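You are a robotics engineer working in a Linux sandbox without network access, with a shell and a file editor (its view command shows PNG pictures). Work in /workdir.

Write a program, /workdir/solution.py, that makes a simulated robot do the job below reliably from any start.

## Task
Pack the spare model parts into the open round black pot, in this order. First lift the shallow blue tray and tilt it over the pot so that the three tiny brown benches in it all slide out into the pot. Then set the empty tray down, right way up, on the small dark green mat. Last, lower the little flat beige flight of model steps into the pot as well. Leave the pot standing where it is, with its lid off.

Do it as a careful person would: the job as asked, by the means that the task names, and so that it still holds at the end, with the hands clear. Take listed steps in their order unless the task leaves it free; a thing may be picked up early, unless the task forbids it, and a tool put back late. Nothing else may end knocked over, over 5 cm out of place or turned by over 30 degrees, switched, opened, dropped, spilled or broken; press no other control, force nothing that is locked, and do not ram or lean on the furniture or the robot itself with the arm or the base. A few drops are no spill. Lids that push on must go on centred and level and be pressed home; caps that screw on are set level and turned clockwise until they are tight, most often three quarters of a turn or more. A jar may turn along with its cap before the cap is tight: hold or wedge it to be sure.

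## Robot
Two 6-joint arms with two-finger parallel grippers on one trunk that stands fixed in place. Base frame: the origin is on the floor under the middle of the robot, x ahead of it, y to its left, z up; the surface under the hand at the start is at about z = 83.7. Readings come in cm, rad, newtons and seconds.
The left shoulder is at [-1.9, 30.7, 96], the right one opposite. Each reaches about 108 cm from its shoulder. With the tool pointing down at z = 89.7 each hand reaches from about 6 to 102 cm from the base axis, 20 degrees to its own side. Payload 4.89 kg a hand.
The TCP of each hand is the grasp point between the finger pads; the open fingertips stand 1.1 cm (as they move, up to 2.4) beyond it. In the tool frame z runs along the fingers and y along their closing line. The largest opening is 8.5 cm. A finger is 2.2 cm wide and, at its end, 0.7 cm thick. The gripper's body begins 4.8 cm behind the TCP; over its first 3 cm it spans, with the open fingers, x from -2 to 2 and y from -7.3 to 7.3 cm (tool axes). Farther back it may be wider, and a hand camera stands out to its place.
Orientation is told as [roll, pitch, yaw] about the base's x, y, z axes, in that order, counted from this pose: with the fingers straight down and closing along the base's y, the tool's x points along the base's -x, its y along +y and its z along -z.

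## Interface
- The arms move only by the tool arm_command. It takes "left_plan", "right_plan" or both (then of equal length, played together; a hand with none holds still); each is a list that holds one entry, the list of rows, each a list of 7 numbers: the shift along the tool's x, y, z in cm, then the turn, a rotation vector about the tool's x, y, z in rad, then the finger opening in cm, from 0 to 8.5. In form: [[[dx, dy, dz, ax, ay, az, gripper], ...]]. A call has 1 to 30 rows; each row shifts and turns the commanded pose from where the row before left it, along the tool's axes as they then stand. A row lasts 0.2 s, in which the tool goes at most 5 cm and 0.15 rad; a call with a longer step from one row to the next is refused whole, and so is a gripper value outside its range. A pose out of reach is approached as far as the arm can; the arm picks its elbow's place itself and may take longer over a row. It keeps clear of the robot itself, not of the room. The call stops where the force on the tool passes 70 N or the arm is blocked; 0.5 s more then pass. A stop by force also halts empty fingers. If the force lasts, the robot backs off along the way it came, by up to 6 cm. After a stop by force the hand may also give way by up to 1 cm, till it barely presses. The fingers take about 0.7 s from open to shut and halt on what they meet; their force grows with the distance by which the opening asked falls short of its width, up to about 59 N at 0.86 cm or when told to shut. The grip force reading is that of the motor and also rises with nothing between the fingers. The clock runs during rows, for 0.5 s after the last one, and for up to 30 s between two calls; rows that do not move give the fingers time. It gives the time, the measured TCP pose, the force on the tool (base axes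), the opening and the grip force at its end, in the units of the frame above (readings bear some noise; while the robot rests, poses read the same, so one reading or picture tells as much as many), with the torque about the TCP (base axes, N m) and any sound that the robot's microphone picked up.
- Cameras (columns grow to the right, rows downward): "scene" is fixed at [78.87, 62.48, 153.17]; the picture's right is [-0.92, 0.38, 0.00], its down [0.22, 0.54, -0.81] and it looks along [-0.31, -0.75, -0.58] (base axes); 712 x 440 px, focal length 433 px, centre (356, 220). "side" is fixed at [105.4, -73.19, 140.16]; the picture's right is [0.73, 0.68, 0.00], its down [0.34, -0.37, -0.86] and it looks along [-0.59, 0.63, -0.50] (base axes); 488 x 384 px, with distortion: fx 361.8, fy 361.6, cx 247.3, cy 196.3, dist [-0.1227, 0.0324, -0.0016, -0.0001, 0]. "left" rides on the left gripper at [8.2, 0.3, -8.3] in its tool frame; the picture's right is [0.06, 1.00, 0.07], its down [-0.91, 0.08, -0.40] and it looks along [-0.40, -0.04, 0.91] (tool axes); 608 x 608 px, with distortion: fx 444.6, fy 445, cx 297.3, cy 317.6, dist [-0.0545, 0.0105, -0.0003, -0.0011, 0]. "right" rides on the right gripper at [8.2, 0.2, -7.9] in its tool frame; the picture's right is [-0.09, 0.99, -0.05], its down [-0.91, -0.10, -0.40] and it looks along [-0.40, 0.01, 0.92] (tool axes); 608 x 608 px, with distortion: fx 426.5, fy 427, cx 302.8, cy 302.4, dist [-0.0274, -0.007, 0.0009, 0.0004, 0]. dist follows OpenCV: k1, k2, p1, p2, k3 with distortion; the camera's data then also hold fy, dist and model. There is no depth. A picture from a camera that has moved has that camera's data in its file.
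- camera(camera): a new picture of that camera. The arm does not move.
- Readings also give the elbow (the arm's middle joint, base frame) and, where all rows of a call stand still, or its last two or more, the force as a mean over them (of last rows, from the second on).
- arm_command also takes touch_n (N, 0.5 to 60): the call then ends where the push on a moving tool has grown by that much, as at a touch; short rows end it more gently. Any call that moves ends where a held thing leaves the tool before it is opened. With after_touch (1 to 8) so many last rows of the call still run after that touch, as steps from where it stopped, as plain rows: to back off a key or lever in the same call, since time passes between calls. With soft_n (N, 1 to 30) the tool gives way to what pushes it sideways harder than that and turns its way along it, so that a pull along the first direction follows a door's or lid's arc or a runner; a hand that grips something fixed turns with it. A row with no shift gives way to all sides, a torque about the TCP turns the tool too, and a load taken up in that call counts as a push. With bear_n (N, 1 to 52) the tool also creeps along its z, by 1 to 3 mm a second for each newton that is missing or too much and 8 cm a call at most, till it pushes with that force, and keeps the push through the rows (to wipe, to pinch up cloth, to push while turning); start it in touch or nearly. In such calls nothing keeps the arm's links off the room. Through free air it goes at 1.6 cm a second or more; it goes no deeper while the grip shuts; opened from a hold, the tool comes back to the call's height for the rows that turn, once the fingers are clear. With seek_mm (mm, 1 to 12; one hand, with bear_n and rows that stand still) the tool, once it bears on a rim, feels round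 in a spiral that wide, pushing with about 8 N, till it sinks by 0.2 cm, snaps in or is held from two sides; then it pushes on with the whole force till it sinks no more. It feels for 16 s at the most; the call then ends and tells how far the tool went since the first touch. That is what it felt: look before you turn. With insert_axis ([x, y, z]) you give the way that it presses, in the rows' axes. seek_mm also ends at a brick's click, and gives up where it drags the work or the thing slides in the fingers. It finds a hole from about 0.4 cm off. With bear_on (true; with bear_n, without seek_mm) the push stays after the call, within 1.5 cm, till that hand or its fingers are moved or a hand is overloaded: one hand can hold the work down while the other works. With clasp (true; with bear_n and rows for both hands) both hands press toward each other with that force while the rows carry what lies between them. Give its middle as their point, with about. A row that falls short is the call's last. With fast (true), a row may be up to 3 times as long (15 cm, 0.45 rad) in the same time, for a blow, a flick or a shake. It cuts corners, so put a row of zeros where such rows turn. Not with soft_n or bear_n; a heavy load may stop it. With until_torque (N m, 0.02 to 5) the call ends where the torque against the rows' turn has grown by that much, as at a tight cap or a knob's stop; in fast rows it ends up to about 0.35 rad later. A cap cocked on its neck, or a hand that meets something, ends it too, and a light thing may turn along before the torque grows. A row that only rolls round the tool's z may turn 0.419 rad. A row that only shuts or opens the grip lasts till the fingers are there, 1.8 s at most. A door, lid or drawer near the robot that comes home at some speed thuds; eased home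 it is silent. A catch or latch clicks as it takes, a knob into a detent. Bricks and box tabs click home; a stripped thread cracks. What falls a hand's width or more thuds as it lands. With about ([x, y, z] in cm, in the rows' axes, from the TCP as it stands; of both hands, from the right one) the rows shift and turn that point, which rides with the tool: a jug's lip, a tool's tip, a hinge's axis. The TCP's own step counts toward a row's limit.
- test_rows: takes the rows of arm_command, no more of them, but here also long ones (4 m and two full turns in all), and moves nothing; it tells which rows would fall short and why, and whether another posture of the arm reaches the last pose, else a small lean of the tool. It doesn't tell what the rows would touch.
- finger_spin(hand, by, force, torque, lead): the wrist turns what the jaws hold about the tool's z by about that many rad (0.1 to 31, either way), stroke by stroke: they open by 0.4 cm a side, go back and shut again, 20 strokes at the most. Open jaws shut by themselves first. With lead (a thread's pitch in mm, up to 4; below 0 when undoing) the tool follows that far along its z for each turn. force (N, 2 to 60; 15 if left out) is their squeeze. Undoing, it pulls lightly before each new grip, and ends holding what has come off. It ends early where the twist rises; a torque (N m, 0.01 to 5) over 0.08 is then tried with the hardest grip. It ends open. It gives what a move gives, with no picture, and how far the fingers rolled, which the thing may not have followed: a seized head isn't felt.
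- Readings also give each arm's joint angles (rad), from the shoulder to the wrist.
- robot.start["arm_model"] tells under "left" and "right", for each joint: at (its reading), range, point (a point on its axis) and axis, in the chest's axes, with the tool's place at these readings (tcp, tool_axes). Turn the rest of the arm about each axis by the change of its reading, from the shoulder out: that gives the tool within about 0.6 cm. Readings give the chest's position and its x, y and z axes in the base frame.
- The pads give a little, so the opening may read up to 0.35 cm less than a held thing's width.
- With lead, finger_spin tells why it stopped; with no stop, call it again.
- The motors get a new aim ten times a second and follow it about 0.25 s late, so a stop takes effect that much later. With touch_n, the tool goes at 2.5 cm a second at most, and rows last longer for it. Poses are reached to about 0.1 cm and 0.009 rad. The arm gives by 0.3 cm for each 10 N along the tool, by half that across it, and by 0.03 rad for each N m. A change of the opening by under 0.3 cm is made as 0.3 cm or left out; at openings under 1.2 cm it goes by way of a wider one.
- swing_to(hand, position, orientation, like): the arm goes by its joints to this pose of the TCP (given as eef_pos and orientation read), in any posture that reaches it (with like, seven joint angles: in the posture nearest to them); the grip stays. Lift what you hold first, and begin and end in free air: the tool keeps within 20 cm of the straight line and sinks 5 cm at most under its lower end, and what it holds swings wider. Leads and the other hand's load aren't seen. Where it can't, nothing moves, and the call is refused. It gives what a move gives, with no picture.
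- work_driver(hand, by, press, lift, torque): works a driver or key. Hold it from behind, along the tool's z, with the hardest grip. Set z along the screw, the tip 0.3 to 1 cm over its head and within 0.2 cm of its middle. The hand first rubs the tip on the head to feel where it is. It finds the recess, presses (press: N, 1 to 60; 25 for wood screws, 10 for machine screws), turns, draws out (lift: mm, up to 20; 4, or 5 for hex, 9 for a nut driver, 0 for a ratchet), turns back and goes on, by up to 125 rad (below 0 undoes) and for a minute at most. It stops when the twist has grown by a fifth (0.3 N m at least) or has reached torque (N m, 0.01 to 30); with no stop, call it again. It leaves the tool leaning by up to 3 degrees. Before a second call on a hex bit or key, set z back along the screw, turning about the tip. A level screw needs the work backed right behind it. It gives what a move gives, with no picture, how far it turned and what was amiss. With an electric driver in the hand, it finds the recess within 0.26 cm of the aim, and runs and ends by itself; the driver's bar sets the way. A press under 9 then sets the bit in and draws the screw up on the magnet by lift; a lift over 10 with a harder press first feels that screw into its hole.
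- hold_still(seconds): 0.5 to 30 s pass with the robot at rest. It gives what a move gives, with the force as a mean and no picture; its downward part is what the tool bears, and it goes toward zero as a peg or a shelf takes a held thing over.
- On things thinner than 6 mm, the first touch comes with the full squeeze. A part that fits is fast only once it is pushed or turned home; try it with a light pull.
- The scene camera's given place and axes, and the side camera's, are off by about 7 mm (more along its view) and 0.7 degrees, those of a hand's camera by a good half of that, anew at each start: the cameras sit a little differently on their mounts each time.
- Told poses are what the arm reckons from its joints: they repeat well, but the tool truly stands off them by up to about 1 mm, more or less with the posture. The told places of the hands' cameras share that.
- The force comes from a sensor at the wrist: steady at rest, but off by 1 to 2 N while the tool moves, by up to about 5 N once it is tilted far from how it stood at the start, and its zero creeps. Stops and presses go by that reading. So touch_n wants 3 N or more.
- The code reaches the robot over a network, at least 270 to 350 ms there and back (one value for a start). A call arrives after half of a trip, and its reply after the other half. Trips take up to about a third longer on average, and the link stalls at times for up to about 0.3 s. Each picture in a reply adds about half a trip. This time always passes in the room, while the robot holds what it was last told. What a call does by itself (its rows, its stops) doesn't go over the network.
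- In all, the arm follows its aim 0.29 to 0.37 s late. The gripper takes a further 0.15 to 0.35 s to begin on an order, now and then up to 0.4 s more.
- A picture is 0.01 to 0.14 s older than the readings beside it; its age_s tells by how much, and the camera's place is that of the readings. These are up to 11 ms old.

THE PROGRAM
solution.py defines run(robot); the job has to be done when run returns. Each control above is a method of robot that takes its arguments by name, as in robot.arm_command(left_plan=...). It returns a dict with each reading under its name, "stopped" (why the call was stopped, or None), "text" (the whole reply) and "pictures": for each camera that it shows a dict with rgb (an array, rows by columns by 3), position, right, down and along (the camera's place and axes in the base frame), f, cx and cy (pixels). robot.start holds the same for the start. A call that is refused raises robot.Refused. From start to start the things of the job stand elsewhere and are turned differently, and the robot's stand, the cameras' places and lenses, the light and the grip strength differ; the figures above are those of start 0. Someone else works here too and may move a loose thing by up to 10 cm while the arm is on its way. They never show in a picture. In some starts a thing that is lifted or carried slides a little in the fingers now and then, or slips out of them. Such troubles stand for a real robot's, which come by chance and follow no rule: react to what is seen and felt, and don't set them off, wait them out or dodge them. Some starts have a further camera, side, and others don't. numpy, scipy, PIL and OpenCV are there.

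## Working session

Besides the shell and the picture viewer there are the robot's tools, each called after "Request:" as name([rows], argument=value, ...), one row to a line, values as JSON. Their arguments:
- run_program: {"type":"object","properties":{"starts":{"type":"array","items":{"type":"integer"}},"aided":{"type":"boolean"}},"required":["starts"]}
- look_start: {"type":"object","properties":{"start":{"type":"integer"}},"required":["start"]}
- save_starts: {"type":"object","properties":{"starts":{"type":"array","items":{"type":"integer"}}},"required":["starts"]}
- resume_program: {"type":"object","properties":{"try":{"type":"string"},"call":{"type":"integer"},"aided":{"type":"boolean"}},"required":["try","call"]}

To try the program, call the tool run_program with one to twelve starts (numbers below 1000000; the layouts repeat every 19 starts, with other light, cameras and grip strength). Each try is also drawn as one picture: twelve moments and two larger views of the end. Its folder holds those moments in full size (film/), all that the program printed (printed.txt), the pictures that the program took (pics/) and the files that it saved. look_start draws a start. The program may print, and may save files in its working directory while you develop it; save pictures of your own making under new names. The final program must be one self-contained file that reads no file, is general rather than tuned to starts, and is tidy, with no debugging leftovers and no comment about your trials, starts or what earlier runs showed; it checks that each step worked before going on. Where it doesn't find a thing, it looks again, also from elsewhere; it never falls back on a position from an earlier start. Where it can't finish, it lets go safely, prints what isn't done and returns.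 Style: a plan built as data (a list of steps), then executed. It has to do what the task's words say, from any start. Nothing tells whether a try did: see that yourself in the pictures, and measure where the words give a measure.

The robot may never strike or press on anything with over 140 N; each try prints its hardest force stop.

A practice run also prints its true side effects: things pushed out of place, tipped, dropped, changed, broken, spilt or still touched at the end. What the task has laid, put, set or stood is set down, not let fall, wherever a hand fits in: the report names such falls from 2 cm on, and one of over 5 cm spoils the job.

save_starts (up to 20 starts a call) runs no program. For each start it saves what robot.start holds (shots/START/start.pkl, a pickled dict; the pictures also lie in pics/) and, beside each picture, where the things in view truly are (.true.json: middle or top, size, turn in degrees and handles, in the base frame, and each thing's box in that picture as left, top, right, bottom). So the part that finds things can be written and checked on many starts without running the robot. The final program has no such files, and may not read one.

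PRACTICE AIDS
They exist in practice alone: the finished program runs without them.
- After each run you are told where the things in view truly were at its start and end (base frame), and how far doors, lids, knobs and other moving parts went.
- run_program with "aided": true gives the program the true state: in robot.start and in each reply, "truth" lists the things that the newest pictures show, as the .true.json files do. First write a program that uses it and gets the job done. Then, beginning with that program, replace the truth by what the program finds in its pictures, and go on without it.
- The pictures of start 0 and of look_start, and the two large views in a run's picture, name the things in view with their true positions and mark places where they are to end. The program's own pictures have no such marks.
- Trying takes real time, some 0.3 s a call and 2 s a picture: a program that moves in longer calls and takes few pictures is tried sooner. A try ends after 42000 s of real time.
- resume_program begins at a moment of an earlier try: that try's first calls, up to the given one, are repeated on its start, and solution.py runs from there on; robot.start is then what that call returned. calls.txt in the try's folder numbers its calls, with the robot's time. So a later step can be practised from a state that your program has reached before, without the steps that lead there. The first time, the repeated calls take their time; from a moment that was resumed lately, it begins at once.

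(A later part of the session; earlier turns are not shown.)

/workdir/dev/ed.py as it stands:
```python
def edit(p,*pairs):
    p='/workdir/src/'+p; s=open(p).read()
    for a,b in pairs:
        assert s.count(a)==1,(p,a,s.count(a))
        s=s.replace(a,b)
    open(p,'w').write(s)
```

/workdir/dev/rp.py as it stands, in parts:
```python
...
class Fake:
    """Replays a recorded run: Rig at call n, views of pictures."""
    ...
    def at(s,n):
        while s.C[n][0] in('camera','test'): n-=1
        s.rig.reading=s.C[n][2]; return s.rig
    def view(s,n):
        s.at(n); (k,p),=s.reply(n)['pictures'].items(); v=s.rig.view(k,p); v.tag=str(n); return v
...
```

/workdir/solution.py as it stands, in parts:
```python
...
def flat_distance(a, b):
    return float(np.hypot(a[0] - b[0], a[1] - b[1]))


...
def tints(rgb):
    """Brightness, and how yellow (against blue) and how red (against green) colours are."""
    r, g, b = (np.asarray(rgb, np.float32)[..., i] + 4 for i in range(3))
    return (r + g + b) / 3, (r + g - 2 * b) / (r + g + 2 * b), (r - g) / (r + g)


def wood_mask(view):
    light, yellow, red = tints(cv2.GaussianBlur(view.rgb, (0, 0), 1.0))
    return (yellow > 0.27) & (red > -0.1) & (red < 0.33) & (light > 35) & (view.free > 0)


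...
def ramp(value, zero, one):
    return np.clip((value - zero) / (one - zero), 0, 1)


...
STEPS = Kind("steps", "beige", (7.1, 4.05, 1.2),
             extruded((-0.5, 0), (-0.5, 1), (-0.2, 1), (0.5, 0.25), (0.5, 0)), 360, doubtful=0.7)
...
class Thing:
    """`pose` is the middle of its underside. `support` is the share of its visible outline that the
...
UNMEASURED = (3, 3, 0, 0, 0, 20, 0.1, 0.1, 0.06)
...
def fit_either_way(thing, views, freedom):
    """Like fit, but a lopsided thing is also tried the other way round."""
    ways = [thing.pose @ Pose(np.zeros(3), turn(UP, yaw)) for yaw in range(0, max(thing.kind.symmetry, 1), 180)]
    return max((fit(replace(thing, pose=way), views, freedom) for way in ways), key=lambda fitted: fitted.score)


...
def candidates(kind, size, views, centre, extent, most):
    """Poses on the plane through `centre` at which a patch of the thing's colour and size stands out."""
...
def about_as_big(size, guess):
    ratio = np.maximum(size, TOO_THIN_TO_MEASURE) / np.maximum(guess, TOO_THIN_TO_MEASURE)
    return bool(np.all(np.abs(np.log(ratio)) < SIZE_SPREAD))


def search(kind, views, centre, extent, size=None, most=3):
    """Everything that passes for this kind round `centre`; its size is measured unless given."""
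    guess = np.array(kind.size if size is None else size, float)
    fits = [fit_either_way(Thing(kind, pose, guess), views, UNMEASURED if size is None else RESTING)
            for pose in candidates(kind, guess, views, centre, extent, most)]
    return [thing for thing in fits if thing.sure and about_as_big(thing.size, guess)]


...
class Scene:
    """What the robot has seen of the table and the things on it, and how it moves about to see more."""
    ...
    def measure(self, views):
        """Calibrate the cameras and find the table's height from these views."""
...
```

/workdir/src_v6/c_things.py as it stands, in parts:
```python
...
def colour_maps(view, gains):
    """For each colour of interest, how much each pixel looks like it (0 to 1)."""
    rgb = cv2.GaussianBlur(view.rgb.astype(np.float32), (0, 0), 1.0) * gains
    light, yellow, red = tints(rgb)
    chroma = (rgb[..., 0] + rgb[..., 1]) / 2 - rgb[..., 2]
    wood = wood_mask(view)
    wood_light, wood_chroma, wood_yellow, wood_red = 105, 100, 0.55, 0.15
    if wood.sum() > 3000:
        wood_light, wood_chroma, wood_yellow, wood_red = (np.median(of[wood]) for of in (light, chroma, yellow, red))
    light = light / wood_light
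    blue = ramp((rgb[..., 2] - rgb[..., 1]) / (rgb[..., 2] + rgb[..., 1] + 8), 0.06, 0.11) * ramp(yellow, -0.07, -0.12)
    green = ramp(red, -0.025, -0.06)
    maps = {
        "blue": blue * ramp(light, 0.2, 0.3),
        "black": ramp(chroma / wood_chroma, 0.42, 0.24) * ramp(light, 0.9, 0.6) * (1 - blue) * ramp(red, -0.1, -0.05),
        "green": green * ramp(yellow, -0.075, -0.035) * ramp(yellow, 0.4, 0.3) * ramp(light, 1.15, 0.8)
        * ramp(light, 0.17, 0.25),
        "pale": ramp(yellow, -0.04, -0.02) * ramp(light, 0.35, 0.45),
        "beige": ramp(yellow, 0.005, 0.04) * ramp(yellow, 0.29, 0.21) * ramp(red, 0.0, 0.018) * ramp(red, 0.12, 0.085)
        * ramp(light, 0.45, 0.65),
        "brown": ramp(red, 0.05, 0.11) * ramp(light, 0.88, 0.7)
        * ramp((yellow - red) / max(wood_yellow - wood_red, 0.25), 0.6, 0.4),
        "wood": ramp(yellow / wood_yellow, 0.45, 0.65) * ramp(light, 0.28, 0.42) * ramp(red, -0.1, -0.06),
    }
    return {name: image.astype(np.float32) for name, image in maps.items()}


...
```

```bash
cd /workdir/dev && md5sum ../solution.py && cat > t_ramp.py <<'E'
from rp import *
import sys,gc,re
runs=[r for p in sys.argv[1:] for r in sorted(glob.glob('/workdir/runs/'+p+'_*')) if os.path.exists(r+'/calls.pkl')]
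for run in runs:
    m=re.search(r'\n  steps p\[([^\]]*)\]',open(run+'/log.txt').read())
    if not m: continue
    f=Fake(run); sc=Scene(f.at(0)); V=f.rig.first_views+[f.view(n) for n in list(f.files)[:8]]; sc.measure(V)
    p=np.array(m.group(1).split(),float); out=[]
    T=[]
    for v in V:
        l,y,r=tints(cv2.GaussianBlur(v.rgb.astype(np.float32),(0,0),1.0)*f.rig.gains[v.name]); w=wood_mask(v)
        T.append((l/(np.median(l[w]) if w.sum()>3000 else 105),y,r))
    for y0,r0 in ((-0.012,-0.007),(-0.03,-0.014)):
        for v,(l,y,r) in zip(V,T):
            v.maps['beige']=(ramp(y,y0,y0+.035)*ramp(y,.29,.21)*ramp(r,r0,r0+.018)*ramp(r,.12,.085)*ramp(l,.45,.65)).astype(np.float32)
        g=np.array(STEPS.size)
        F=[fit_either_way(Thing(STEPS,c,g),V,UNMEASURED) for c in candidates(STEPS,g,V,np.array([66,0,sc.table]),(40,72),3)]
        out.append(' '.join(('*' if flat_distance(t.middle,p)<2.5 else '')+('%.2f'%t.credit if t.sure and about_as_big(t.size,g) else '-') for t in F))
    print(run[-7:],' | '.join(out),flush=True)
    del f,sc,V,T; gc.collect()
E
(timeout 570 python3 t_ramp.py 013 017 022 > fa.txt 2>&1 & timeout 570 python3 t_ramp.py 029 037 038 044 > fb.txt 2>&1; wait); cat fa.txt fb.txt | cut -c1-210
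```

```text
e2209ff6f1c93e14eafa068ee4104a6a  ../solution.py
start22 *0.85 - - | *0.86 - -
start23 *0.94 - - | *0.93 - -
start24 *0.90 - - | *0.90 - -
start25 *0.93 - - | *0.93 - -
start26 *0.94 - - | *0.94 0.55 -
start28 *0.89 - - | *0.89 - -
start29 *0.93 - - | *0.93 - -
start30 *0.88 - - | *0.88 - -
start31 *0.84 - - | *0.84 - -
start32 *0.88 0.14 - | *0.88 0.14 -
start33 *0.95 0.23 - | *0.95 0.23 -
start35 *0.83 0.23 - | *0.83 0.23 -
start36 *0.91 - - | *0.91 - -
start37 *0.95 - - | *0.95 - -
start38 *0.93 - - | *0.93 - -
start40 *0.97 - - | *0.97 - -
start41 *0.93 - - | *0.93 - -
start42 *0.91 0.31 0.50 | *0.91 0.31 -
start43 *0.87 - - | *0.87 - -
start44 *0.95 - - | *0.95 - -
start45 *0.91 0.57 - | *0.91 0.58 -
start46 *0.93 - - | *0.93 - -
start47 *0.88 - - | *0.88 - -
start48 *0.86 - - | *0.86 - -
start49 *0.92 - 0.57 | *0.92 - -
start50 *0.83 - - | *0.83 - -
start51 *0.93 0.12 - | *0.93 0.12 -
start52 *0.93 0.26 - | *0.93 0.26 -
start53 *0.89 - 0.60 | *0.89 - 0.59
start54 *0.87 0.24 - | *0.87 0.24 -
start55 *0.97 - 0.18 | *0.97 0.18 -
start56 *0.91 - - | *0.91 - -
start57 *0.95 - - | *0.95 - -
start58 *0.96 0.42 - | *0.96 0.42 -
start59 *0.98 0.28 - | *0.98 0.28 -
start61 *0.87 - - | *0.87 - -
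start62 *0.94 - - | *0.94 - -
start63 *0.97 - - | *0.97 - -
start64 *0.87 - 0.60 | *0.87 - 0.60
start66 *0.91 - - | *0.91 - -
start67 *0.87 0.30 0.30 | *0.87 - 0.36
start68 *0.96 - 0.60 | *0.96 - 0.60
start69 *0.78 - - | *0.78 - -
start70 *0.94 0.19 - | *0.94 0.19 -
start71 *0.91 - - | *0.91 - -
start72 *- - - | - *- -
start73 *0.86 - - | *0.86 - -
start76 *0.91 - - | *0.91 - -
start80 *0.93 - - | *0.93 - 0.23
start83 *0.87 - - | *0.87 - -
start84 *0.95 - - | *0.95 - -
start85 *0.85 0.16 - | *0.85 - -
start58 *0.97 - - | *0.97 - -
start72 *0.35 - - | - *0.35 -
start99 *0.92 - - | *0.93 - -
```

```bash
cd /workdir/dev && python3 - <<'E'
from ed import edit
edit('c_things.py',
('''        "beige": ramp(yellow, 0.005, 0.04) * ramp(yellow, 0.29, 0.21) * ramp(red, 0.0, 0.018) * ramp(red, 0.12, 0.085)
        * ramp(light, 0.45, 0.65),
''','''        "beige": ramp(yellow, -0.02, 0.015) * ramp(yellow, 0.29, 0.21) * ramp(light, 0.45, 0.65)
        * ramp(red, -0.01, 0.008) * ramp(red, 0.12, 0.085),
'''))
E
cd .. && python3 dev/build.py final && awk 'length>120' solution.py; md5sum solution.py; cp solution.py dev/final_v7.py; cp -r src src_v7
```

```text
1623 lines
a14cfbfb0ebaa8007731b17423dc8d3a  solution.py
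```

Request:
run_program(starts=[100])

```text
start 100: the program ran to its end; ended at 207 s after 109 calls; force stops 0; side effects: none; picture: runs/045_start100/film.png
truly, at the start (base frame, cm): parts tray middle [54.9, -1.3, 83.6], turned -93.0 degrees; airbrush cleaning pot middle [48.3, -19.5, 85.8], turned -145.0 degrees; model waiting bench middle [53.5, -1.2, 83.2], turned -93.0 degrees; model waiting bench middle [56.4, -1.3, 83.2], turned -93.0 degrees; model waiting bench middle [54.9, -1.3, 83.2], turned -93.0 degrees; small craft mat middle [76.6, -9.9, 82.5], turned -93.0 degrees; model entrance steps middle [52.6, 23.9, 82.8], turned -33.0 degrees; cleaning pot lid middle [55.7, -45.7, 86.9], turned -93.0 degrees
truly, at the end (base frame, cm): parts tray middle [76.5, -9.8, 84.0], turned -93.0 degrees; airbrush cleaning pot middle [48.3, -19.5, 85.8], turned -145.0 degrees; model waiting bench middle [52.0, -18.4, 82.9], turned 115.0 degrees; model waiting bench middle [47.6, -22.5, 83.0], turned 115.0 degrees; model waiting bench middle [46.4, -19.5, 83.0], turned -47.0 degrees; small craft mat middle [76.6, -9.9, 82.5], turned -93.0 degrees; model entrance steps middle [49.4, -20.9, 83.7], turned -48.0 degrees; cleaning pot lid middle [55.7, -45.7, 86.9], turned -93.0 degrees
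truly, parts that move: magnifier turns from -5 (shut) to 95 (open) degrees: -0.1 at the start, -0.2 to -0.1 on the way, -0.2 at the end; magnifier wing nut turns from -180 (shut) to 90 (open) degrees: 0 at the start, 0 to 0 on the way, 0 at the end; spare-clamp wing nut turns from -180 (shut) to 90 (open) degrees: 0 at the start, 0 to 0 on the way, 0 at the end; spare clamp pin turns from -50 (shut) to 50 (open) degrees: -0 at the start, -0 to -0 on the way, -0 at the end; stand cross bar turns from -60 (shut) to 60 (open) degrees: 0 at the start, 0 to 0 on the way, 0 at the end; pliers handle turns from 0 (shut) to 50 (open) degrees: 34 at the start, 34 to 34 on the way, 34 at the end; bar wing nut turns from -180 (shut) to 90 (open) degrees: 0 at the start, 0 to 0 on the way, 0 at the end; clip arm turns from -60 (shut) to 60 (open) degrees: -0 at the start, -0 to -0 on the way, -0 at the end
done
```

Request:
run_program(starts=[101,102,103,104,105,106,107,108,109,110,111,112])

```text
start 101: the program ran to its end; ended at 203 s after 109 calls; force stops 0; side effects: none; picture: runs/046_start101/film.png
truly, at the start (base frame, cm): parts tray middle [54.7, 4.5, 84.5], turned -84.0 degrees; airbrush cleaning pot middle [50.3, -14.1, 86.7], turned -87.0 degrees; model waiting bench middle [53.2, 4.3, 84.1], turned -84.0 degrees; model waiting bench middle [56.2, 4.7, 84.1], turned -84.0 degrees; model waiting bench middle [54.7, 4.5, 84.1], turned -84.0 degrees; small craft mat middle [77.6, -0.8, 83.5], turned -84.0 degrees; model entrance steps middle [49.0, 34.0, 83.8], turned 153.0 degrees; cleaning pot lid middle [62.1, -39.9, 87.9], turned -84.0 degrees; magnifier middle [77.6, 16.0, 89.0], turned to -0.2 degrees (shut -5.0, open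 95.0)
truly, at the end (base frame, cm): parts tray middle [77.3, -0.8, 84.9], turned -84.0 degrees; airbrush cleaning pot middle [50.3, -14.1, 86.7], turned -87.0 degrees; model waiting bench middle [50.0, -16.4, 83.8], turned -60.0 degrees; model waiting bench middle [49.4, -12.1, 84.1], turned 160.0 degrees; model waiting bench middle [52.4, -15.8, 83.9], turned 15.0 degrees; small craft mat middle [77.6, -0.8, 83.4], turned -84.0 degrees; model entrance steps middle [52.9, -13.5, 84.9], turned 137.0 degrees; cleaning pot lid middle [62.1, -39.9, 87.9], turned -84.0 degrees
truly, parts that move: magnifier turns from -5 (shut) to 95 (open) degrees: -0.2 at the start, -0.3 to -0.2 on the way, -0.3 at the end; magnifier wing nut turns from -180 (shut) to 90 (open) degrees: 0 at the start, 0 to 0 on the way, 0 at the end; clip arm turns from -60 (shut) to 60 (open) degrees: -0 at the start, -0 to -0 on the way, -0 at the end; stand cross bar turns from -60 (shut) to 60 (open) degrees: 0 at the start, 0 to 0 on the way, 0 at the end; spare-clamp wing nut turns from -180 (shut) to 90 (open) degrees: -0 at the start, -0 to -0 on the way, -0 at the end; clip wing nut turns from -180 (shut) to 90 (open) degrees: 0 at the start, 0 to 0 on the way, 0 at the end; spare clamp pin turns from -50 (shut) to 50 (open) degrees: -0 at the start, -0 to -0 on the way, -0 at the end; bar wing nut turns from -180 (shut) to 90 (open) degrees: 0 at the start, 0 to 0 on the way, 0 at the end
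done

start 102: the program ran to its end; ended at 207 s after 108 calls; force stops 0; side effects: none; picture: runs/046_start102/film.png
truly, at the start (base frame, cm): parts tray middle [54.8, -8.2, 86.2], turned -97.0 degrees; airbrush cleaning pot middle [56.4, -31.0, 88.3], turned -138.0 degrees; model waiting bench middle [53.4, -8.0, 85.9], turned -97.0 degrees; model waiting bench middle [56.2, -8.3, 85.9], turned -97.0 degrees; model waiting bench middle [54.8, -8.2, 85.9], turned -97.0 degrees; small craft mat middle [75.3, -18.0, 85.2], turned -97.0 degrees; model entrance steps middle [52.0, 17.0, 85.5], turned 147.0 degrees; cleaning pot lid middle [52.5, -51.5, 89.5], turned -97.0 degrees
truly, at the end (base frame, cm): parts tray middle [75.1, -18.0, 86.6], turned -96.0 degrees; airbrush cleaning pot middle [56.4, -31.1, 88.3], turned -138.0 degrees; model waiting bench middle [56.0, -29.4, 85.5], turned -2.0 degrees; model waiting bench middle [60.7, -31.0, 85.9], turned -139.0 degrees; model waiting bench middle [54.3, -34.6, 85.5], turned -57.0 degrees; small craft mat middle [75.3, -18.0, 85.2], turned -97.0 degrees; model entrance steps middle [57.2, -33.0, 86.2], turned 141.0 degrees; cleaning pot lid middle [52.5, -51.5, 89.5], turned -97.0 degrees
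truly, parts that move: clip arm turns from -60 (shut) to 60 (open) degrees: -0 at the start, -0 to -0 on the way, -0 at the end; crocodile clip turns from 0 (shut) to 26 (open) degrees: -0.1 at the start, -0.1 to -0.1 on the way, -0.1 at the end; clip wing nut turns from -180 (shut) to 90 (open) degrees: 0 at the start, 0 to 0 on the way, 0 at the end; magnifier wing nut turns from -180 (shut) to 90 (open) degrees: 0 at the start, 0 to 0 on the way, 0 at the end; magnifier turns from -5 (shut) to 95 (open) degrees: -0.2 at the start, -0.3 to -0.2 on the way, -0.3 at the end; pliers handle turns from 0 (shut) to 50 (open) degrees: 34 at the start, 34 to 34 on the way, 34 at the end; spare-clamp wing nut turns from -180 (shut) to 90 (open) degrees: -0 at the start, -0 to -0 on the way, -0 at the end; spare clamp pin turns from -50 (shut) to 50 (open) degrees: -0 at the start, -0 to -0 on the way, -0 at the end
done

start 103: the program ran to its end; ended at 262 s after 139 calls; force stops 0; side effects: none; picture: runs/046_start103/film.png
truly, at the start (base frame, cm): parts tray middle [55.3, -9.6, 85.2], turned -97.0 degrees; airbrush cleaning pot middle [55.2, -40.5, 87.5], turned 77.0 degrees; model waiting bench middle [53.8, -9.5, 84.9], turned -97.0 degrees; model waiting bench middle [56.8, -9.8, 84.9], turned -97.0 degrees; model waiting bench middle [55.3, -9.6, 84.9], turned -97.0 degrees; small craft mat middle [76.7, -20.0, 84.2], turned -97.0 degrees; model entrance steps middle [70.1, 27.4, 84.5], turned 69.0 degrees
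truly, at the end (base frame, cm): parts tray middle [76.3, -19.9, 85.7], turned -97.0 degrees; airbrush cleaning pot middle [55.2, -40.5, 87.5], turned 77.0 degrees; model waiting bench middle [52.2, -36.5, 84.7], turned 134.0 degrees; model waiting bench middle [51.2, -38.6, 84.7], turned -92.0 degrees; model waiting bench middle [50.6, -43.2, 84.6], turned 139.0 degrees; small craft mat middle [76.7, -20.0, 84.2], turned -97.0 degrees; model entrance steps middle [53.0, -40.1, 85.5], turned -52.0 degrees; cleaning pot lid middle [52.6, -55.0, 88.7], turned -97.0 degrees
truly, parts that move: clip arm turns from -60 (shut) to 60 (open) degrees: -0 at the start, -0 to -0 on the way, -0 at the end; crocodile clip turns from 0 (shut) to 26 (open) degrees: -0 at the start, -0 to -0 on the way, -0 at the end; clip wing nut turns from -180 (shut) to 90 (open) degrees: 0 at the start, 0 to 0 on the way, 0 at the end; magnifier turns from -5 (shut) to 95 (open) degrees: -0.2 at the start, -0.3 to -0.2 on the way, -0.3 at the end; magnifier wing nut turns from -180 (shut) to 90 (open) degrees: 0 at the start, 0 to 0 on the way, 0 at the end; pliers handle turns from 0 (shut) to 50 (open) degrees: 34 at the start, 34 to 34 on the way, 34 at the end; spare clamp pin turns from -50 (shut) to 50 (open) degrees: -0 at the start, -0 to -0 on the way, -0 at the end; spare-clamp wing nut turns from -180 (shut) to 90 (open) degrees: 0 at the start, 0 to 0 on the way, 0 at the end
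lower the steps into the pot: it slipped out of the fingers
done

start 104: the program ran to its end; ended at 232 s after 114 calls; force stops 0; side effects: none; picture: runs/046_start104/film.png
truly, at the start (base frame, cm): parts tray middle [55.1, 0.8, 87.8], turned -90.0 degrees; airbrush cleaning pot middle [66.4, -29.5, 90.1], turned -93.0 degrees; model waiting bench middle [53.6, 0.8, 87.5], turned -90.0 degrees; model waiting bench middle [56.6, 0.8, 87.5], turned -90.0 degrees; model waiting bench middle [55.1, 0.8, 87.5], turned -90.0 degrees; small craft mat middle [77.2, -7.0, 86.8], turned -90.0 degrees; model entrance steps middle [66.9, 15.0, 87.1], turned -120.0 degrees; cleaning pot lid middle [57.6, -43.7, 91.2], turned -90.0 degrees; magnifier middle [78.9, 9.6, 92.4], turned to -0.2 degrees (shut -5.0, open 95.0)
truly, at the end (base frame, cm): parts tray middle [76.9, -6.8, 88.3], turned -90.0 degrees; airbrush cleaning pot middle [66.4, -29.5, 90.1], turned -93.0 degrees; model waiting bench middle [68.2, -26.7, 87.3], turned -161.0 degrees; model waiting bench middle [66.6, -30.8, 87.3], turned 102.0 degrees; model waiting bench middle [65.3, -28.1, 87.3], turned -25.0 degrees; small craft mat middle [77.2, -7.0, 86.8], turned -90.0 degrees; model entrance steps middle [68.3, -29.7, 88.1], turned 6.0 degrees; cleaning pot lid middle [57.6, -43.7, 91.2], turned -90.0 degrees
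truly, parts that move: magnifier turns from -5 (shut) to 95 (open) degrees: -0.2 at the start, -0.3 to -0.2 on the way, -0.3 at the end; magnifier wing nut turns from -180 (shut) to 90 (open) degrees: -0 at the start, -0 to -0 on the way, -0 at the end; spare-clamp wing nut turns from -180 (shut) to 90 (open) degrees: 0 at the start, 0 to 0 on the way, 0 at the end; spare clamp pin turns from -50 (shut) to 50 (open) degrees: -0 at the start, -0 to -0 on the way, -0 at the end; stand cross bar turns from -60 (shut) to 60 (open) degrees: 0 at the start, 0 to 0 on the way, 0 at the end; bar wing nut turns from -180 (shut) to 90 (open) degrees: 0 at the start, 0 to 0 on the way, 0 at the end; clip wing nut turns from -180 (shut) to 90 (open) degrees: 0 at the start, 0 to 0 on the way, 0 at the end; clip arm turns from -60 (shut) to 60 (open) degrees: -0 at the start, -0 to -0 on the way, -0 at the end
done

start 105: the program ran to its end; ended at 197 s after 107 calls; force stops 0; side effects: none; picture: runs/046_start105/film.png
truly, at the start (base frame, cm): parts tray middle [61.2, 4.3, 88.0], turned -87.0 degrees; airbrush cleaning pot middle [64.4, -14.0, 90.3], turned -135.0 degrees; model waiting bench middle [59.7, 4.2, 87.7], turned -87.0 degrees; model waiting bench middle [62.7, 4.3, 87.7], turned -87.0 degrees; model waiting bench middle [61.2, 4.3, 87.7], turned -87.0 degrees; small craft mat middle [84.1, -2.2, 87.0], turned -87.0 degrees; model entrance steps middle [73.8, 20.8, 87.3], turned -161.0 degrees
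truly, at the end (base frame, cm): parts tray middle [83.7, -2.0, 88.6], turned -86.0 degrees; airbrush cleaning pot middle [64.5, -14.0, 90.3], turned -136.0 degrees; model waiting bench middle [65.4, -19.3, 87.4], turned 7.0 degrees; model waiting bench middle [66.3, -12.5, 87.4], turned 156.0 degrees; model waiting bench middle [68.7, -12.4, 87.4], turned 137.0 degrees; small craft mat middle [84.1, -2.2, 87.0], turned -87.0 degrees; model entrance steps middle [65.5, -15.3, 87.8], turned 155.0 degrees; cleaning pot lid middle [66.6, -40.8, 91.5], turned -87.0 degrees
truly, parts that move: magnifier turns from -5 (shut) to 95 (open) degrees: -0.2 at the start, -0.3 to -0.2 on the way, -0.3 at the end; magnifier wing nut turns from -180 (shut) to 90 (open) degrees: 0 at the start, 0 to 0 on the way, 0 at the end; spare-clamp wing nut turns from -180 (shut) to 90 (open) degrees: 0 at the start, 0 to 0 on the way, 0 at the end; clip arm turns from -60 (shut) to 60 (open) degrees: -0 at the start, -0 to -0 on the way, -0 at the end; stand cross bar turns from -60 (shut) to 60 (open) degrees: 0 at the start, 0 to 0 on the way, 0 at the end; spare clamp pin turns from -50 (shut) to 50 (open) degrees: -0 at the start, -0 to -0 on the way, -0 at the end; clip wing nut turns from -180 (shut) to 90 (open) degrees: -0 at the start, -0 to -0 on the way, -0 at the end; crocodile clip turns from 0 (shut) to 26 (open) degrees: -0.1 at the start, -0.1 to -0.1 on the way, -0.1 at the end
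done

start 106: the program ran to its end; ended at 267 s after 151 calls; force stops 0; side effects: none; picture: runs/046_start106/film.png
truly, at the start (base frame, cm): parts tray middle [65.8, -6.4, 76.4], turned -93.0 degrees; airbrush cleaning pot middle [69.8, -24.5, 78.4], turned -101.0 degrees; model waiting bench middle [64.5, -6.3, 76.2], turned -93.0 degrees; model waiting bench middle [67.1, -6.5, 76.2], turned -93.0 degrees; model waiting bench middle [65.8, -6.4, 76.2], turned -93.0 degrees; small craft mat middle [84.9, -14.0, 75.6], turned -93.0 degrees; model entrance steps middle [64.7, 26.7, 75.8], turned 134.0 degrees; cleaning pot lid middle [66.3, -45.5, 79.4], turned -93.0 degrees; magnifier middle [87.0, 0.4, 80.5], turned to -0.1 degrees (shut -5.0, open 95.0)
truly, at the end (base frame, cm): parts tray middle [84.9, -14.0, 76.8], turned -92.0 degrees; airbrush cleaning pot middle [69.8, -24.5, 78.4], turned -102.0 degrees; model waiting bench middle [68.0, -24.2, 76.2], turned -97.0 degrees; model waiting bench middle [74.6, -24.0, 75.9], turned 132.0 degrees; model waiting bench middle [72.7, -21.5, 76.2], turned 155.0 degrees; small craft mat middle [84.9, -14.0, 75.6], turned -93.0 degrees; model entrance steps middle [72.1, -25.2, 76.2], turned 132.0 degrees; cleaning pot lid middle [66.3, -45.5, 79.4], turned -93.0 degrees
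truly, parts that move: magnifier turns from -5 (shut) to 95 (open) degrees: -0.1 at the start, -0.1 to -0.1 on the way, -0.1 at the end; clip arm turns from -60 (shut) to 60 (open) degrees: -0 at the start, -0 to -0 on the way, -0 at the end; pliers handle turns from 0 (shut) to 50 (open) degrees: 34 at the start, 34 to 34 on the way, 34 at the end; clip wing nut turns from -180 (shut) to 90 (open) degrees: -0 at the start, -0 to -0 on the way, -0 at the end; crocodile clip turns from 0 (shut) to 26 (open) degrees: -0.1 at the start, -0.1 to -0.1 on the way, -0.1 at the end; magnifier wing nut turns from -180 (shut) to 90 (open) degrees: 0 at the start, 0 to 0 on the way, 0 at the end; spare clamp pin turns from -50 (shut) to 50 (open) degrees: -0 at the start, -0 to -0 on the way, -0 at the end; spare-clamp wing nut turns from -180 (shut) to 90 (open) degrees: 0 at the start, 0 to 0 on the way, 0 at the end
lift the tray: it slipped out of the fingers
pour the benches into the pot: it slipped out of the fingers
done

start 107: the program ran to its end; ended at 202 s after 109 calls; force stops 0; side effects: none; picture: runs/046_start107/film.png
truly, at the start (base frame, cm): parts tray middle [57.0, -6.6, 84.9], turned -94.0 degrees; airbrush cleaning pot middle [55.8, -25.2, 87.1], turned 61.0 degrees; model waiting bench middle [55.5, -6.5, 84.6], turned -94.0 degrees; model waiting bench middle [58.5, -6.7, 84.6], turned -94.0 degrees; model waiting bench middle [57.0, -6.6, 84.6], turned -94.0 degrees; small craft mat middle [78.5, -15.6, 83.9], turned -94.0 degrees; model entrance steps middle [66.1, 8.9, 84.2], turned 35.0 degrees
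truly, at the end (base frame, cm): parts tray middle [78.3, -15.4, 85.3], turned -93.0 degrees; airbrush cleaning pot middle [55.8, -25.2, 87.1], turned 61.0 degrees; model waiting bench middle [52.4, -20.4, 84.3], turned 24.0 degrees; model waiting bench middle [54.5, -22.0, 84.4], turned -119.0 degrees; model waiting bench middle [52.3, -27.4, 84.3], turned 129.0 degrees; small craft mat middle [78.5, -15.6, 83.9], turned -94.0 degrees; model entrance steps middle [53.9, -24.1, 85.3], turned -46.0 degrees; cleaning pot lid middle [57.0, -51.0, 88.3], turned -94.0 degrees
truly, parts that move: clip arm turns from -60 (shut) to 60 (open) degrees: -0 at the start, -0 to -0 on the way, -0 at the end; crocodile clip turns from 0 (shut) to 26 (open) degrees: -0.1 at the start, -0.1 to -0.1 on the way, -0.1 at the end; clip wing nut turns from -180 (shut) to 90 (open) degrees: 0 at the start, 0 to 0 on the way, 0 at the end; magnifier turns from -5 (shut) to 95 (open) degrees: -0.2 at the start, -0.3 to -0.2 on the way, -0.3 at the end; spare-clamp wing nut turns from -180 (shut) to 90 (open) degrees: 0 at the start, 0 to 0 on the way, 0 at the end; spare clamp pin turns from -50 (shut) to 50 (open) degrees: -0 at the start, -0 to -0 on the way, -0 at the end; pliers handle turns from 0 (shut) to 50 (open) degrees: 34 at the start, 34 to 34 on the way, 34 at the end; magnifier wing nut turns from -180 (shut) to 90 (open) degrees: 0 at the start, 0 to 0 on the way, 0 at the end
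done

start 108: the program ran to its end; ended at 208 s after 111 calls; force stops 0; side effects: none; picture: runs/046_start108/film.png
truly, at the start (base frame, cm): parts tray middle [63.1, -5.0, 84.1], turned -91.0 degrees; airbrush cleaning pot middle [63.9, -24.4, 86.2], turned 83.0 degrees; model waiting bench middle [61.7, -4.9, 83.7], turned -91.0 degrees; model waiting bench middle [64.6, -5.0, 83.7], turned -91.0 degrees; model waiting bench middle [63.1, -5.0, 83.7], turned -91.0 degrees; small craft mat middle [84.8, -13.0, 83.1], turned -91.0 degrees; model entrance steps middle [53.3, 20.8, 83.4], turned 46.0 degrees
truly, at the end (base frame, cm): parts tray middle [84.9, -13.0, 84.5], turned -91.0 degrees; airbrush cleaning pot middle [63.9, -24.5, 86.2], turned 82.0 degrees; model waiting bench middle [62.0, -21.3, 83.4], turned 159.0 degrees; model waiting bench middle [61.8, -20.0, 83.5], turned 0.0 degrees; model waiting bench middle [62.7, -21.2, 83.9], turned 24.0 degrees; small craft mat middle [84.8, -13.0, 83.1], turned -91.0 degrees; model entrance steps middle [61.9, -24.4, 84.2], turned 17.0 degrees; cleaning pot lid middle [64.9, -48.9, 87.4], turned -91.0 degrees
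truly, parts that move: magnifier turns from -5 (shut) to 95 (open) degrees: -0.1 at the start, -0.2 to -0.1 on the way, -0.2 at the end; spare-clamp wing nut turns from -180 (shut) to 90 (open) degrees: 0 at the start, 0 to 0 on the way, 0 at the end; magnifier wing nut turns from -180 (shut) to 90 (open) degrees: 0 at the start, 0 to 0 on the way, 0 at the end; spare clamp pin turns from -50 (shut) to 50 (open) degrees: -0 at the start, -0 to -0 on the way, -0 at the end; clip arm turns from -60 (shut) to 60 (open) degrees: -0 at the start, -0 to -0 on the way, -0 at the end; crocodile clip turns from 0 (shut) to 26 (open) degrees: -0.1 at the start, -0.1 to -0.1 on the way, -0.1 at the end; stand cross bar turns from -60 (shut) to 60 (open) degrees: 0 at the start, 0 to 0 on the way, 0 at the end; clip wing nut turns from -180 (shut) to 90 (open) degrees: 0 at the start, 0 to 0 on the way, 0 at the end
done

start 109: the program ran to its end; ended at 219 s after 112 calls; force stops 0; side effects: none; picture: runs/046_start109/film.png
truly, at the start (base frame, cm): parts tray middle [60.5, 0.5, 82.2], turned -87.0 degrees; airbrush cleaning pot middle [63.8, -26.0, 84.4], turned -72.0 degrees; model waiting bench middle [59.0, 0.5, 81.9], turned -87.0 degrees; model waiting bench middle [61.9, 0.6, 81.9], turned -87.0 degrees; model waiting bench middle [60.5, 0.5, 81.9], turned -87.0 degrees; small craft mat middle [82.4, -5.9, 81.2], turned -87.0 degrees; model entrance steps middle [62.5, 13.8, 81.5], turned 130.0 degrees
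truly, at the end (base frame, cm): parts tray middle [82.1, -5.9, 82.6], turned -87.0 degrees; airbrush cleaning pot middle [63.8, -26.0, 84.4], turned -72.0 degrees; model waiting bench middle [62.9, -27.0, 81.7], turned -109.0 degrees; model waiting bench middle [62.1, -25.9, 81.7], turned 76.0 degrees; model waiting bench middle [64.6, -28.1, 81.8], turned 146.0 degrees; small craft mat middle [82.4, -5.9, 81.2], turned -87.0 degrees; model entrance steps middle [65.6, -25.6, 82.5], turned 8.0 degrees; cleaning pot lid middle [65.2, -42.8, 85.6], turned -87.0 degrees
truly, parts that move: magnifier turns from -5 (shut) to 95 (open) degrees: -0.3 at the start, -0.3 to -0.3 on the way, -0.3 at the end; magnifier wing nut turns from -180 (shut) to 90 (open) degrees: 0 at the start, 0 to 0 on the way, 0 at the end; spare-clamp wing nut turns from -180 (shut) to 90 (open) degrees: 0 at the start, 0 to 0 on the way, 0 at the end; spare clamp pin turns from -50 (shut) to 50 (open) degrees: -0 at the start, -0 to -0 on the way, -0 at the end; stand cross bar turns from -60 (shut) to 60 (open) degrees: 0 at the start, 0 to 0 on the way, 0 at the end; clip wing nut turns from -180 (shut) to 90 (open) degrees: 0 at the start, 0 to 0 on the way, 0 at the end; clip arm turns from -60 (shut) to 60 (open) degrees: -0 at the start, -0 to -0 on the way, -0 at the end; bar wing nut turns from -180 (shut) to 90 (open) degrees: 0 at the start, 0 to 0 on the way, 0 at the end
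done

start 110: the program ran to its end; ended at 261 s after 133 calls; force stops 0; side effects: none; picture: runs/046_start110/film.png
truly, at the start (base frame, cm): parts tray middle [62.1, 4.3, 84.8], turned -86.0 degrees; airbrush cleaning pot middle [59.0, -22.4, 87.1], turned -72.0 degrees; model waiting bench middle [60.6, 4.2, 84.5], turned -86.0 degrees; model waiting bench middle [63.6, 4.4, 84.5], turned -86.0 degrees; model waiting bench middle [62.1, 4.3, 84.5], turned -86.0 degrees; small craft mat middle [84.8, -1.6, 83.8], turned -86.0 degrees; model entrance steps middle [58.8, 49.9, 84.1], turned 128.0 degrees; cleaning pot lid middle [68.3, -40.0, 88.2], turned -86.0 degrees
truly, at the end (base frame, cm): parts tray middle [84.6, -1.5, 85.2], turned -86.0 degrees; airbrush cleaning pot middle [59.2, -22.6, 87.1], turned -72.0 degrees; model waiting bench middle [64.8, -23.9, 84.2], turned 61.0 degrees; model waiting bench middle [62.3, -18.1, 84.3], turned 168.0 degrees; model waiting bench middle [64.5, -20.2, 84.3], turned 152.0 degrees; small craft mat middle [84.8, -1.6, 83.8], turned -86.0 degrees; model entrance steps middle [60.5, -21.9, 84.5], turned 135.0 degrees; cleaning pot lid middle [68.3, -40.0, 88.2], turned -86.0 degrees
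truly, parts that move: magnifier turns from -5 (shut) to 95 (open) degrees: -0.2 at the start, -0.3 to -0.2 on the way, -0.3 at the end; magnifier wing nut turns from -180 (shut) to 90 (open) degrees: 0 at the start, 0 to 0 on the way, 0 at the end; spare-clamp wing nut turns from -180 (shut) to 90 (open) degrees: 0 at the start, 0 to 0 on the way, 0 at the end; spare clamp pin turns from -50 (shut) to 50 (open) degrees: -0 at the start, -0 to -0 on the way, -0 at the end; stand cross bar turns from -60 (shut) to 60 (open) degrees: 0 at the start, 0 to 0 on the way, 0 at the end; clip wing nut turns from -180 (shut) to 90 (open) degrees: 0 at the start, 0 to 0 on the way, 0 at the end; clip arm turns from -60 (shut) to 60 (open) degrees: -0 at the start, -0 to -0 on the way, -0 at the end; crocodile clip turns from 0 (shut) to 26 (open) degrees: -0 at the start, -0 to -0 on the way, -0 at the end
done

start 111: the program ran to its end; ended at 201 s after 109 calls; force stops 0; side effects: none; picture: runs/046_start111/film.png
truly, at the start (base frame, cm): parts tray middle [62.9, -2.9, 77.9], turned -94.0 degrees; airbrush cleaning pot middle [53.6, -27.5, 79.9], turned 13.0 degrees; model waiting bench middle [61.6, -2.8, 77.6], turned -94.0 degrees; model waiting bench middle [64.3, -3.0, 77.6], turned -94.0 degrees; model waiting bench middle [62.9, -2.9, 77.6], turned -94.0 degrees; small craft mat middle [82.4, -11.2, 77.0], turned -94.0 degrees; model entrance steps middle [73.9, 3.1, 77.2], turned -17.0 degrees; cleaning pot lid middle [62.6, -43.2, 81.0], turned -94.0 degrees
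truly, at the end (base frame, cm): parts tray middle [82.6, -11.3, 78.3], turned -94.0 degrees; airbrush cleaning pot middle [53.6, -27.5, 79.9], turned 13.0 degrees; model waiting bench middle [54.5, -27.2, 77.3], turned 90.0 degrees; model waiting bench middle [52.5, -22.5, 77.8], turned 128.0 degrees; model waiting bench middle [52.0, -22.9, 77.3], turned -9.0 degrees; small craft mat middle [82.4, -11.2, 77.0], turned -94.0 degrees; model entrance steps middle [52.3, -26.0, 78.2], turned -57.0 degrees; cleaning pot lid middle [62.6, -43.2, 81.0], turned -94.0 degrees
truly, parts that move: magnifier turns from -5 (shut) to 95 (open) degrees: -0.1 at the start, -0.2 to -0.1 on the way, -0.2 at the end; clip arm turns from -60 (shut) to 60 (open) degrees: -0 at the start, -0 to -0 on the way, -0 at the end; crocodile clip turns from 0 (shut) to 26 (open) degrees: -0 at the start, -0 to -0 on the way, -0 at the end; pliers handle turns from 0 (shut) to 50 (open) degrees: 34 at the start, 34 to 34 on the way, 34 at the end; magnifier wing nut turns from -180 (shut) to 90 (open) degrees: 0 at the start, 0 to 0 on the way, 0 at the end; spare-clamp wing nut turns from -180 (shut) to 90 (open) degrees: 0 at the start, 0 to 0 on the way, 0 at the end; clip wing nut turns from -180 (shut) to 90 (open) degrees: 0 at the start, 0 to 0 on the way, 0 at the end; spare clamp pin turns from -50 (shut) to 50 (open) degrees: -0 at the start, -0 to -0 on the way, -0 at the end
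done

start 112: the program ran to its end; ended at 196 s after 107 calls; force stops 0; side effects: none; picture: runs/046_start112/film.png
truly, at the start (base frame, cm): parts tray middle [59.1, 4.6, 78.8], turned -88.0 degrees; airbrush cleaning pot middle [63.5, -16.6, 80.7], turned 128.0 degrees; model waiting bench middle [57.8, 4.5, 78.5], turned -88.0 degrees; model waiting bench middle [60.4, 4.6, 78.5], turned -88.0 degrees; model waiting bench middle [59.1, 4.6, 78.5], turned -88.0 degrees; small craft mat middle [78.9, -1.4, 77.9], turned -88.0 degrees; model entrance steps middle [59.2, 32.3, 78.1], turned 101.0 degrees; magnifier middle [79.8, 13.4, 82.9], turned to -0.2 degrees (shut -5.0, open 95.0); magnifier wing nut middle [85.1, 13.2, 85.7], turned to 0.0 degrees (shut -180.0, open 90.0); cleaning pot lid middle [63.1, -34.8, 81.8], turned -88.0 degrees
truly, at the end (base frame, cm): parts tray middle [78.6, -1.4, 79.1], turned -88.0 degrees; airbrush cleaning pot middle [63.6, -16.6, 80.7], turned 127.0 degrees; model waiting bench middle [63.0, -20.6, 78.2], turned 155.0 degrees; model waiting bench middle [61.9, -18.9, 78.3], turned -149.0 degrees; model waiting bench middle [62.1, -14.5, 78.3], turned 141.0 degrees; small craft mat middle [78.9, -1.4, 77.9], turned -88.0 degrees; model entrance steps middle [61.9, -17.0, 79.0], turned 146.0 degrees; cleaning pot lid middle [63.1, -34.8, 81.8], turned -88.0 degrees
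truly, parts that move: magnifier turns from -5 (shut) to 95 (open) degrees: -0.2 at the start, -0.3 to -0.2 on the way, -0.3 at the end; magnifier wing nut turns from -180 (shut) to 90 (open) degrees: 0 at the start, 0 to 0 on the way, 0 at the end; spare-clamp wing nut turns from -180 (shut) to 90 (open) degrees: 0 at the start, 0 to 0 on the way, 0 at the end; spare clamp pin turns from -50 (shut) to 50 (open) degrees: -0 at the start, -0 to -0 on the way, -0 at the end; stand cross bar turns from -60 (shut) to 60 (open) degrees: 0 at the start, 0 to 0 on the way, 0 at the end; clip arm turns from -60 (shut) to 60 (open) degrees: -0 at the start, -0 to -0 on the way, -0 at the end; clip wing nut turns from -180 (shut) to 90 (open) degrees: 0 at the start, 0 to 0 on the way, 0 at the end; crocodile clip turns from 0 (shut) to 26 (open) degrees: -0.1 at the start, -0.1 to -0.1 on the way, -0.1 at the end
done
```

```bash
cd /workdir && python3 - <<'E'
import numpy as np, glob
from PIL import Image, ImageDraw
D={100:((48.3,-19.5,-145),[(52.0,-18.4),(47.6,-22.5),(46.4,-19.5),(49.4,-20.9)]),
101:((50.3,-14.1,-87),[(50.0,-16.4),(49.4,-12.1),(52.4,-15.8),(52.9,-13.5)]),
102:((56.4,-31.1,-138),[(56.0,-29.4),(60.7,-31.0),(54.3,-34.6),(57.2,-33.0)]),
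103:((55.2,-40.5,77),[(52.2,-36.5),(51.2,-38.6),(50.6,-43.2),(53.0,-40.1)]),
104:((66.4,-29.5,-93),[(68.2,-26.7),(66.6,-30.8),(65.3,-28.1),(68.3,-29.7)]),
105:((64.5,-14.0,-136),[(65.4,-19.3),(66.3,-12.5),(68.7,-12.4),(65.5,-15.3)]),
106:((69.8,-24.5,-102),[(68.0,-24.2),(74.6,-24.0),(72.7,-21.5),(72.1,-25.2)]),
107:((55.8,-25.2,61),[(52.4,-20.4),(54.5,-22.0),(52.3,-27.4),(53.9,-24.1)]),
108:((63.9,-24.5,82),[(62.0,-21.3),(61.8,-20.0),(62.7,-21.2),(61.9,-24.4)]),
109:((63.8,-26.0,-72),[(62.9,-27.0),(62.1,-25.9),(64.6,-28.1),(65.6,-25.6)]),
110:((59.2,-22.6,-72),[(64.8,-23.9),(62.3,-18.1),(64.5,-20.2),(60.5,-21.9)]),
111:((53.6,-27.5,13),[(54.5,-27.2),(52.5,-22.5),(52.0,-22.9),(52.3,-26.0)]),
112:((63.6,-16.6,127),[(63.0,-20.6),(61.9,-18.9),(62.1,-14.5),(61.9,-17.0)])}
W=Image.new('RGB',(5*340,3*340))
for i,(s,((x,y,a),P)) in enumerate(D.items()):
    a=np.radians(a); c=np.array([x-2*np.sin(a),y+2*np.cos(a)])
    print(s,np.linalg.norm(np.array(P)-c,axis=1).round(1))
    f=sorted(glob.glob('runs/04[56]_start%d/pics/*.png'%s))[-2]
    im=Image.fromarray(((np.asarray(Image.open(f).convert('RGB'))/255.)**0.7*255).astype('uint8')).resize((340,340))
    ImageDraw.Draw(im).text((4,4),str(s),fill=(255,255,255)); W.paste(im,((i%5)*340,(i//5)*340))
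W.save('dev/m.png')
E
md5sum solution.py dev/final_v7.py; grep -n '#' solution.py | grep -v -- '----'; grep -n -E 'open\(|pickle|truth|import ' solution.py
python3 - <<'E'
import ast,re
s=open('/workdir/solution.py').read(); t=ast.parse(s)
names={n.name for n in ast.walk(t) if isinstance(n,(ast.FunctionDef,ast.ClassDef))}|{n.id for n in ast.walk(t) if isinstance(n,ast.Name) and isinstance(n.ctx,ast.Store)}
print('unused:',[n for n in names if len(re.findall(r'\b%s\b'%n,s))<2])
E
```

```text
100 [3.7 2.3 3.5 0.2]
101 [3.3 3.5 1.8 0.8]
102 [3.6 3.4 4.  0.7]
103 [3.7 2.5 4.1 0.3]
104 [2.9 2.2 3.4 0.1]
105 [3.9 3.  4.1 0.4]
106 [3.8 3.  3.5 0.4]
107 [4.2 2.3 3.6 0.2]
108 [2.9 4.2 3.1 0.2]
109 [3.2 3.6 2.9 0.2]
110 [4.2 4.1 3.8 0.6]
111 [2.1 3.1 2.9 1. ]
112 [3.  1.1 3.3 0.8]
a14cfbfb0ebaa8007731b17423dc8d3a  solution.py
a14cfbfb0ebaa8007731b17423dc8d3a  dev/final_v7.py
847:# A sweep aims both cameras so far ahead and to the side, from such a distance and from several sides.
851:# Ways of looking at a point: distance, heading (toward the other hand's side), slant off the vertical.
5:import copy
6:import itertools
7:from collections.abc import Callable
8:from contextlib import suppress
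9:from dataclasses import dataclass, replace
11:import cv2
12:import numpy as np
13:from scipy.optimize import least_squares
14:from scipy.spatial.transform import Rotation
unused: ['__matmul__', 'run']
```

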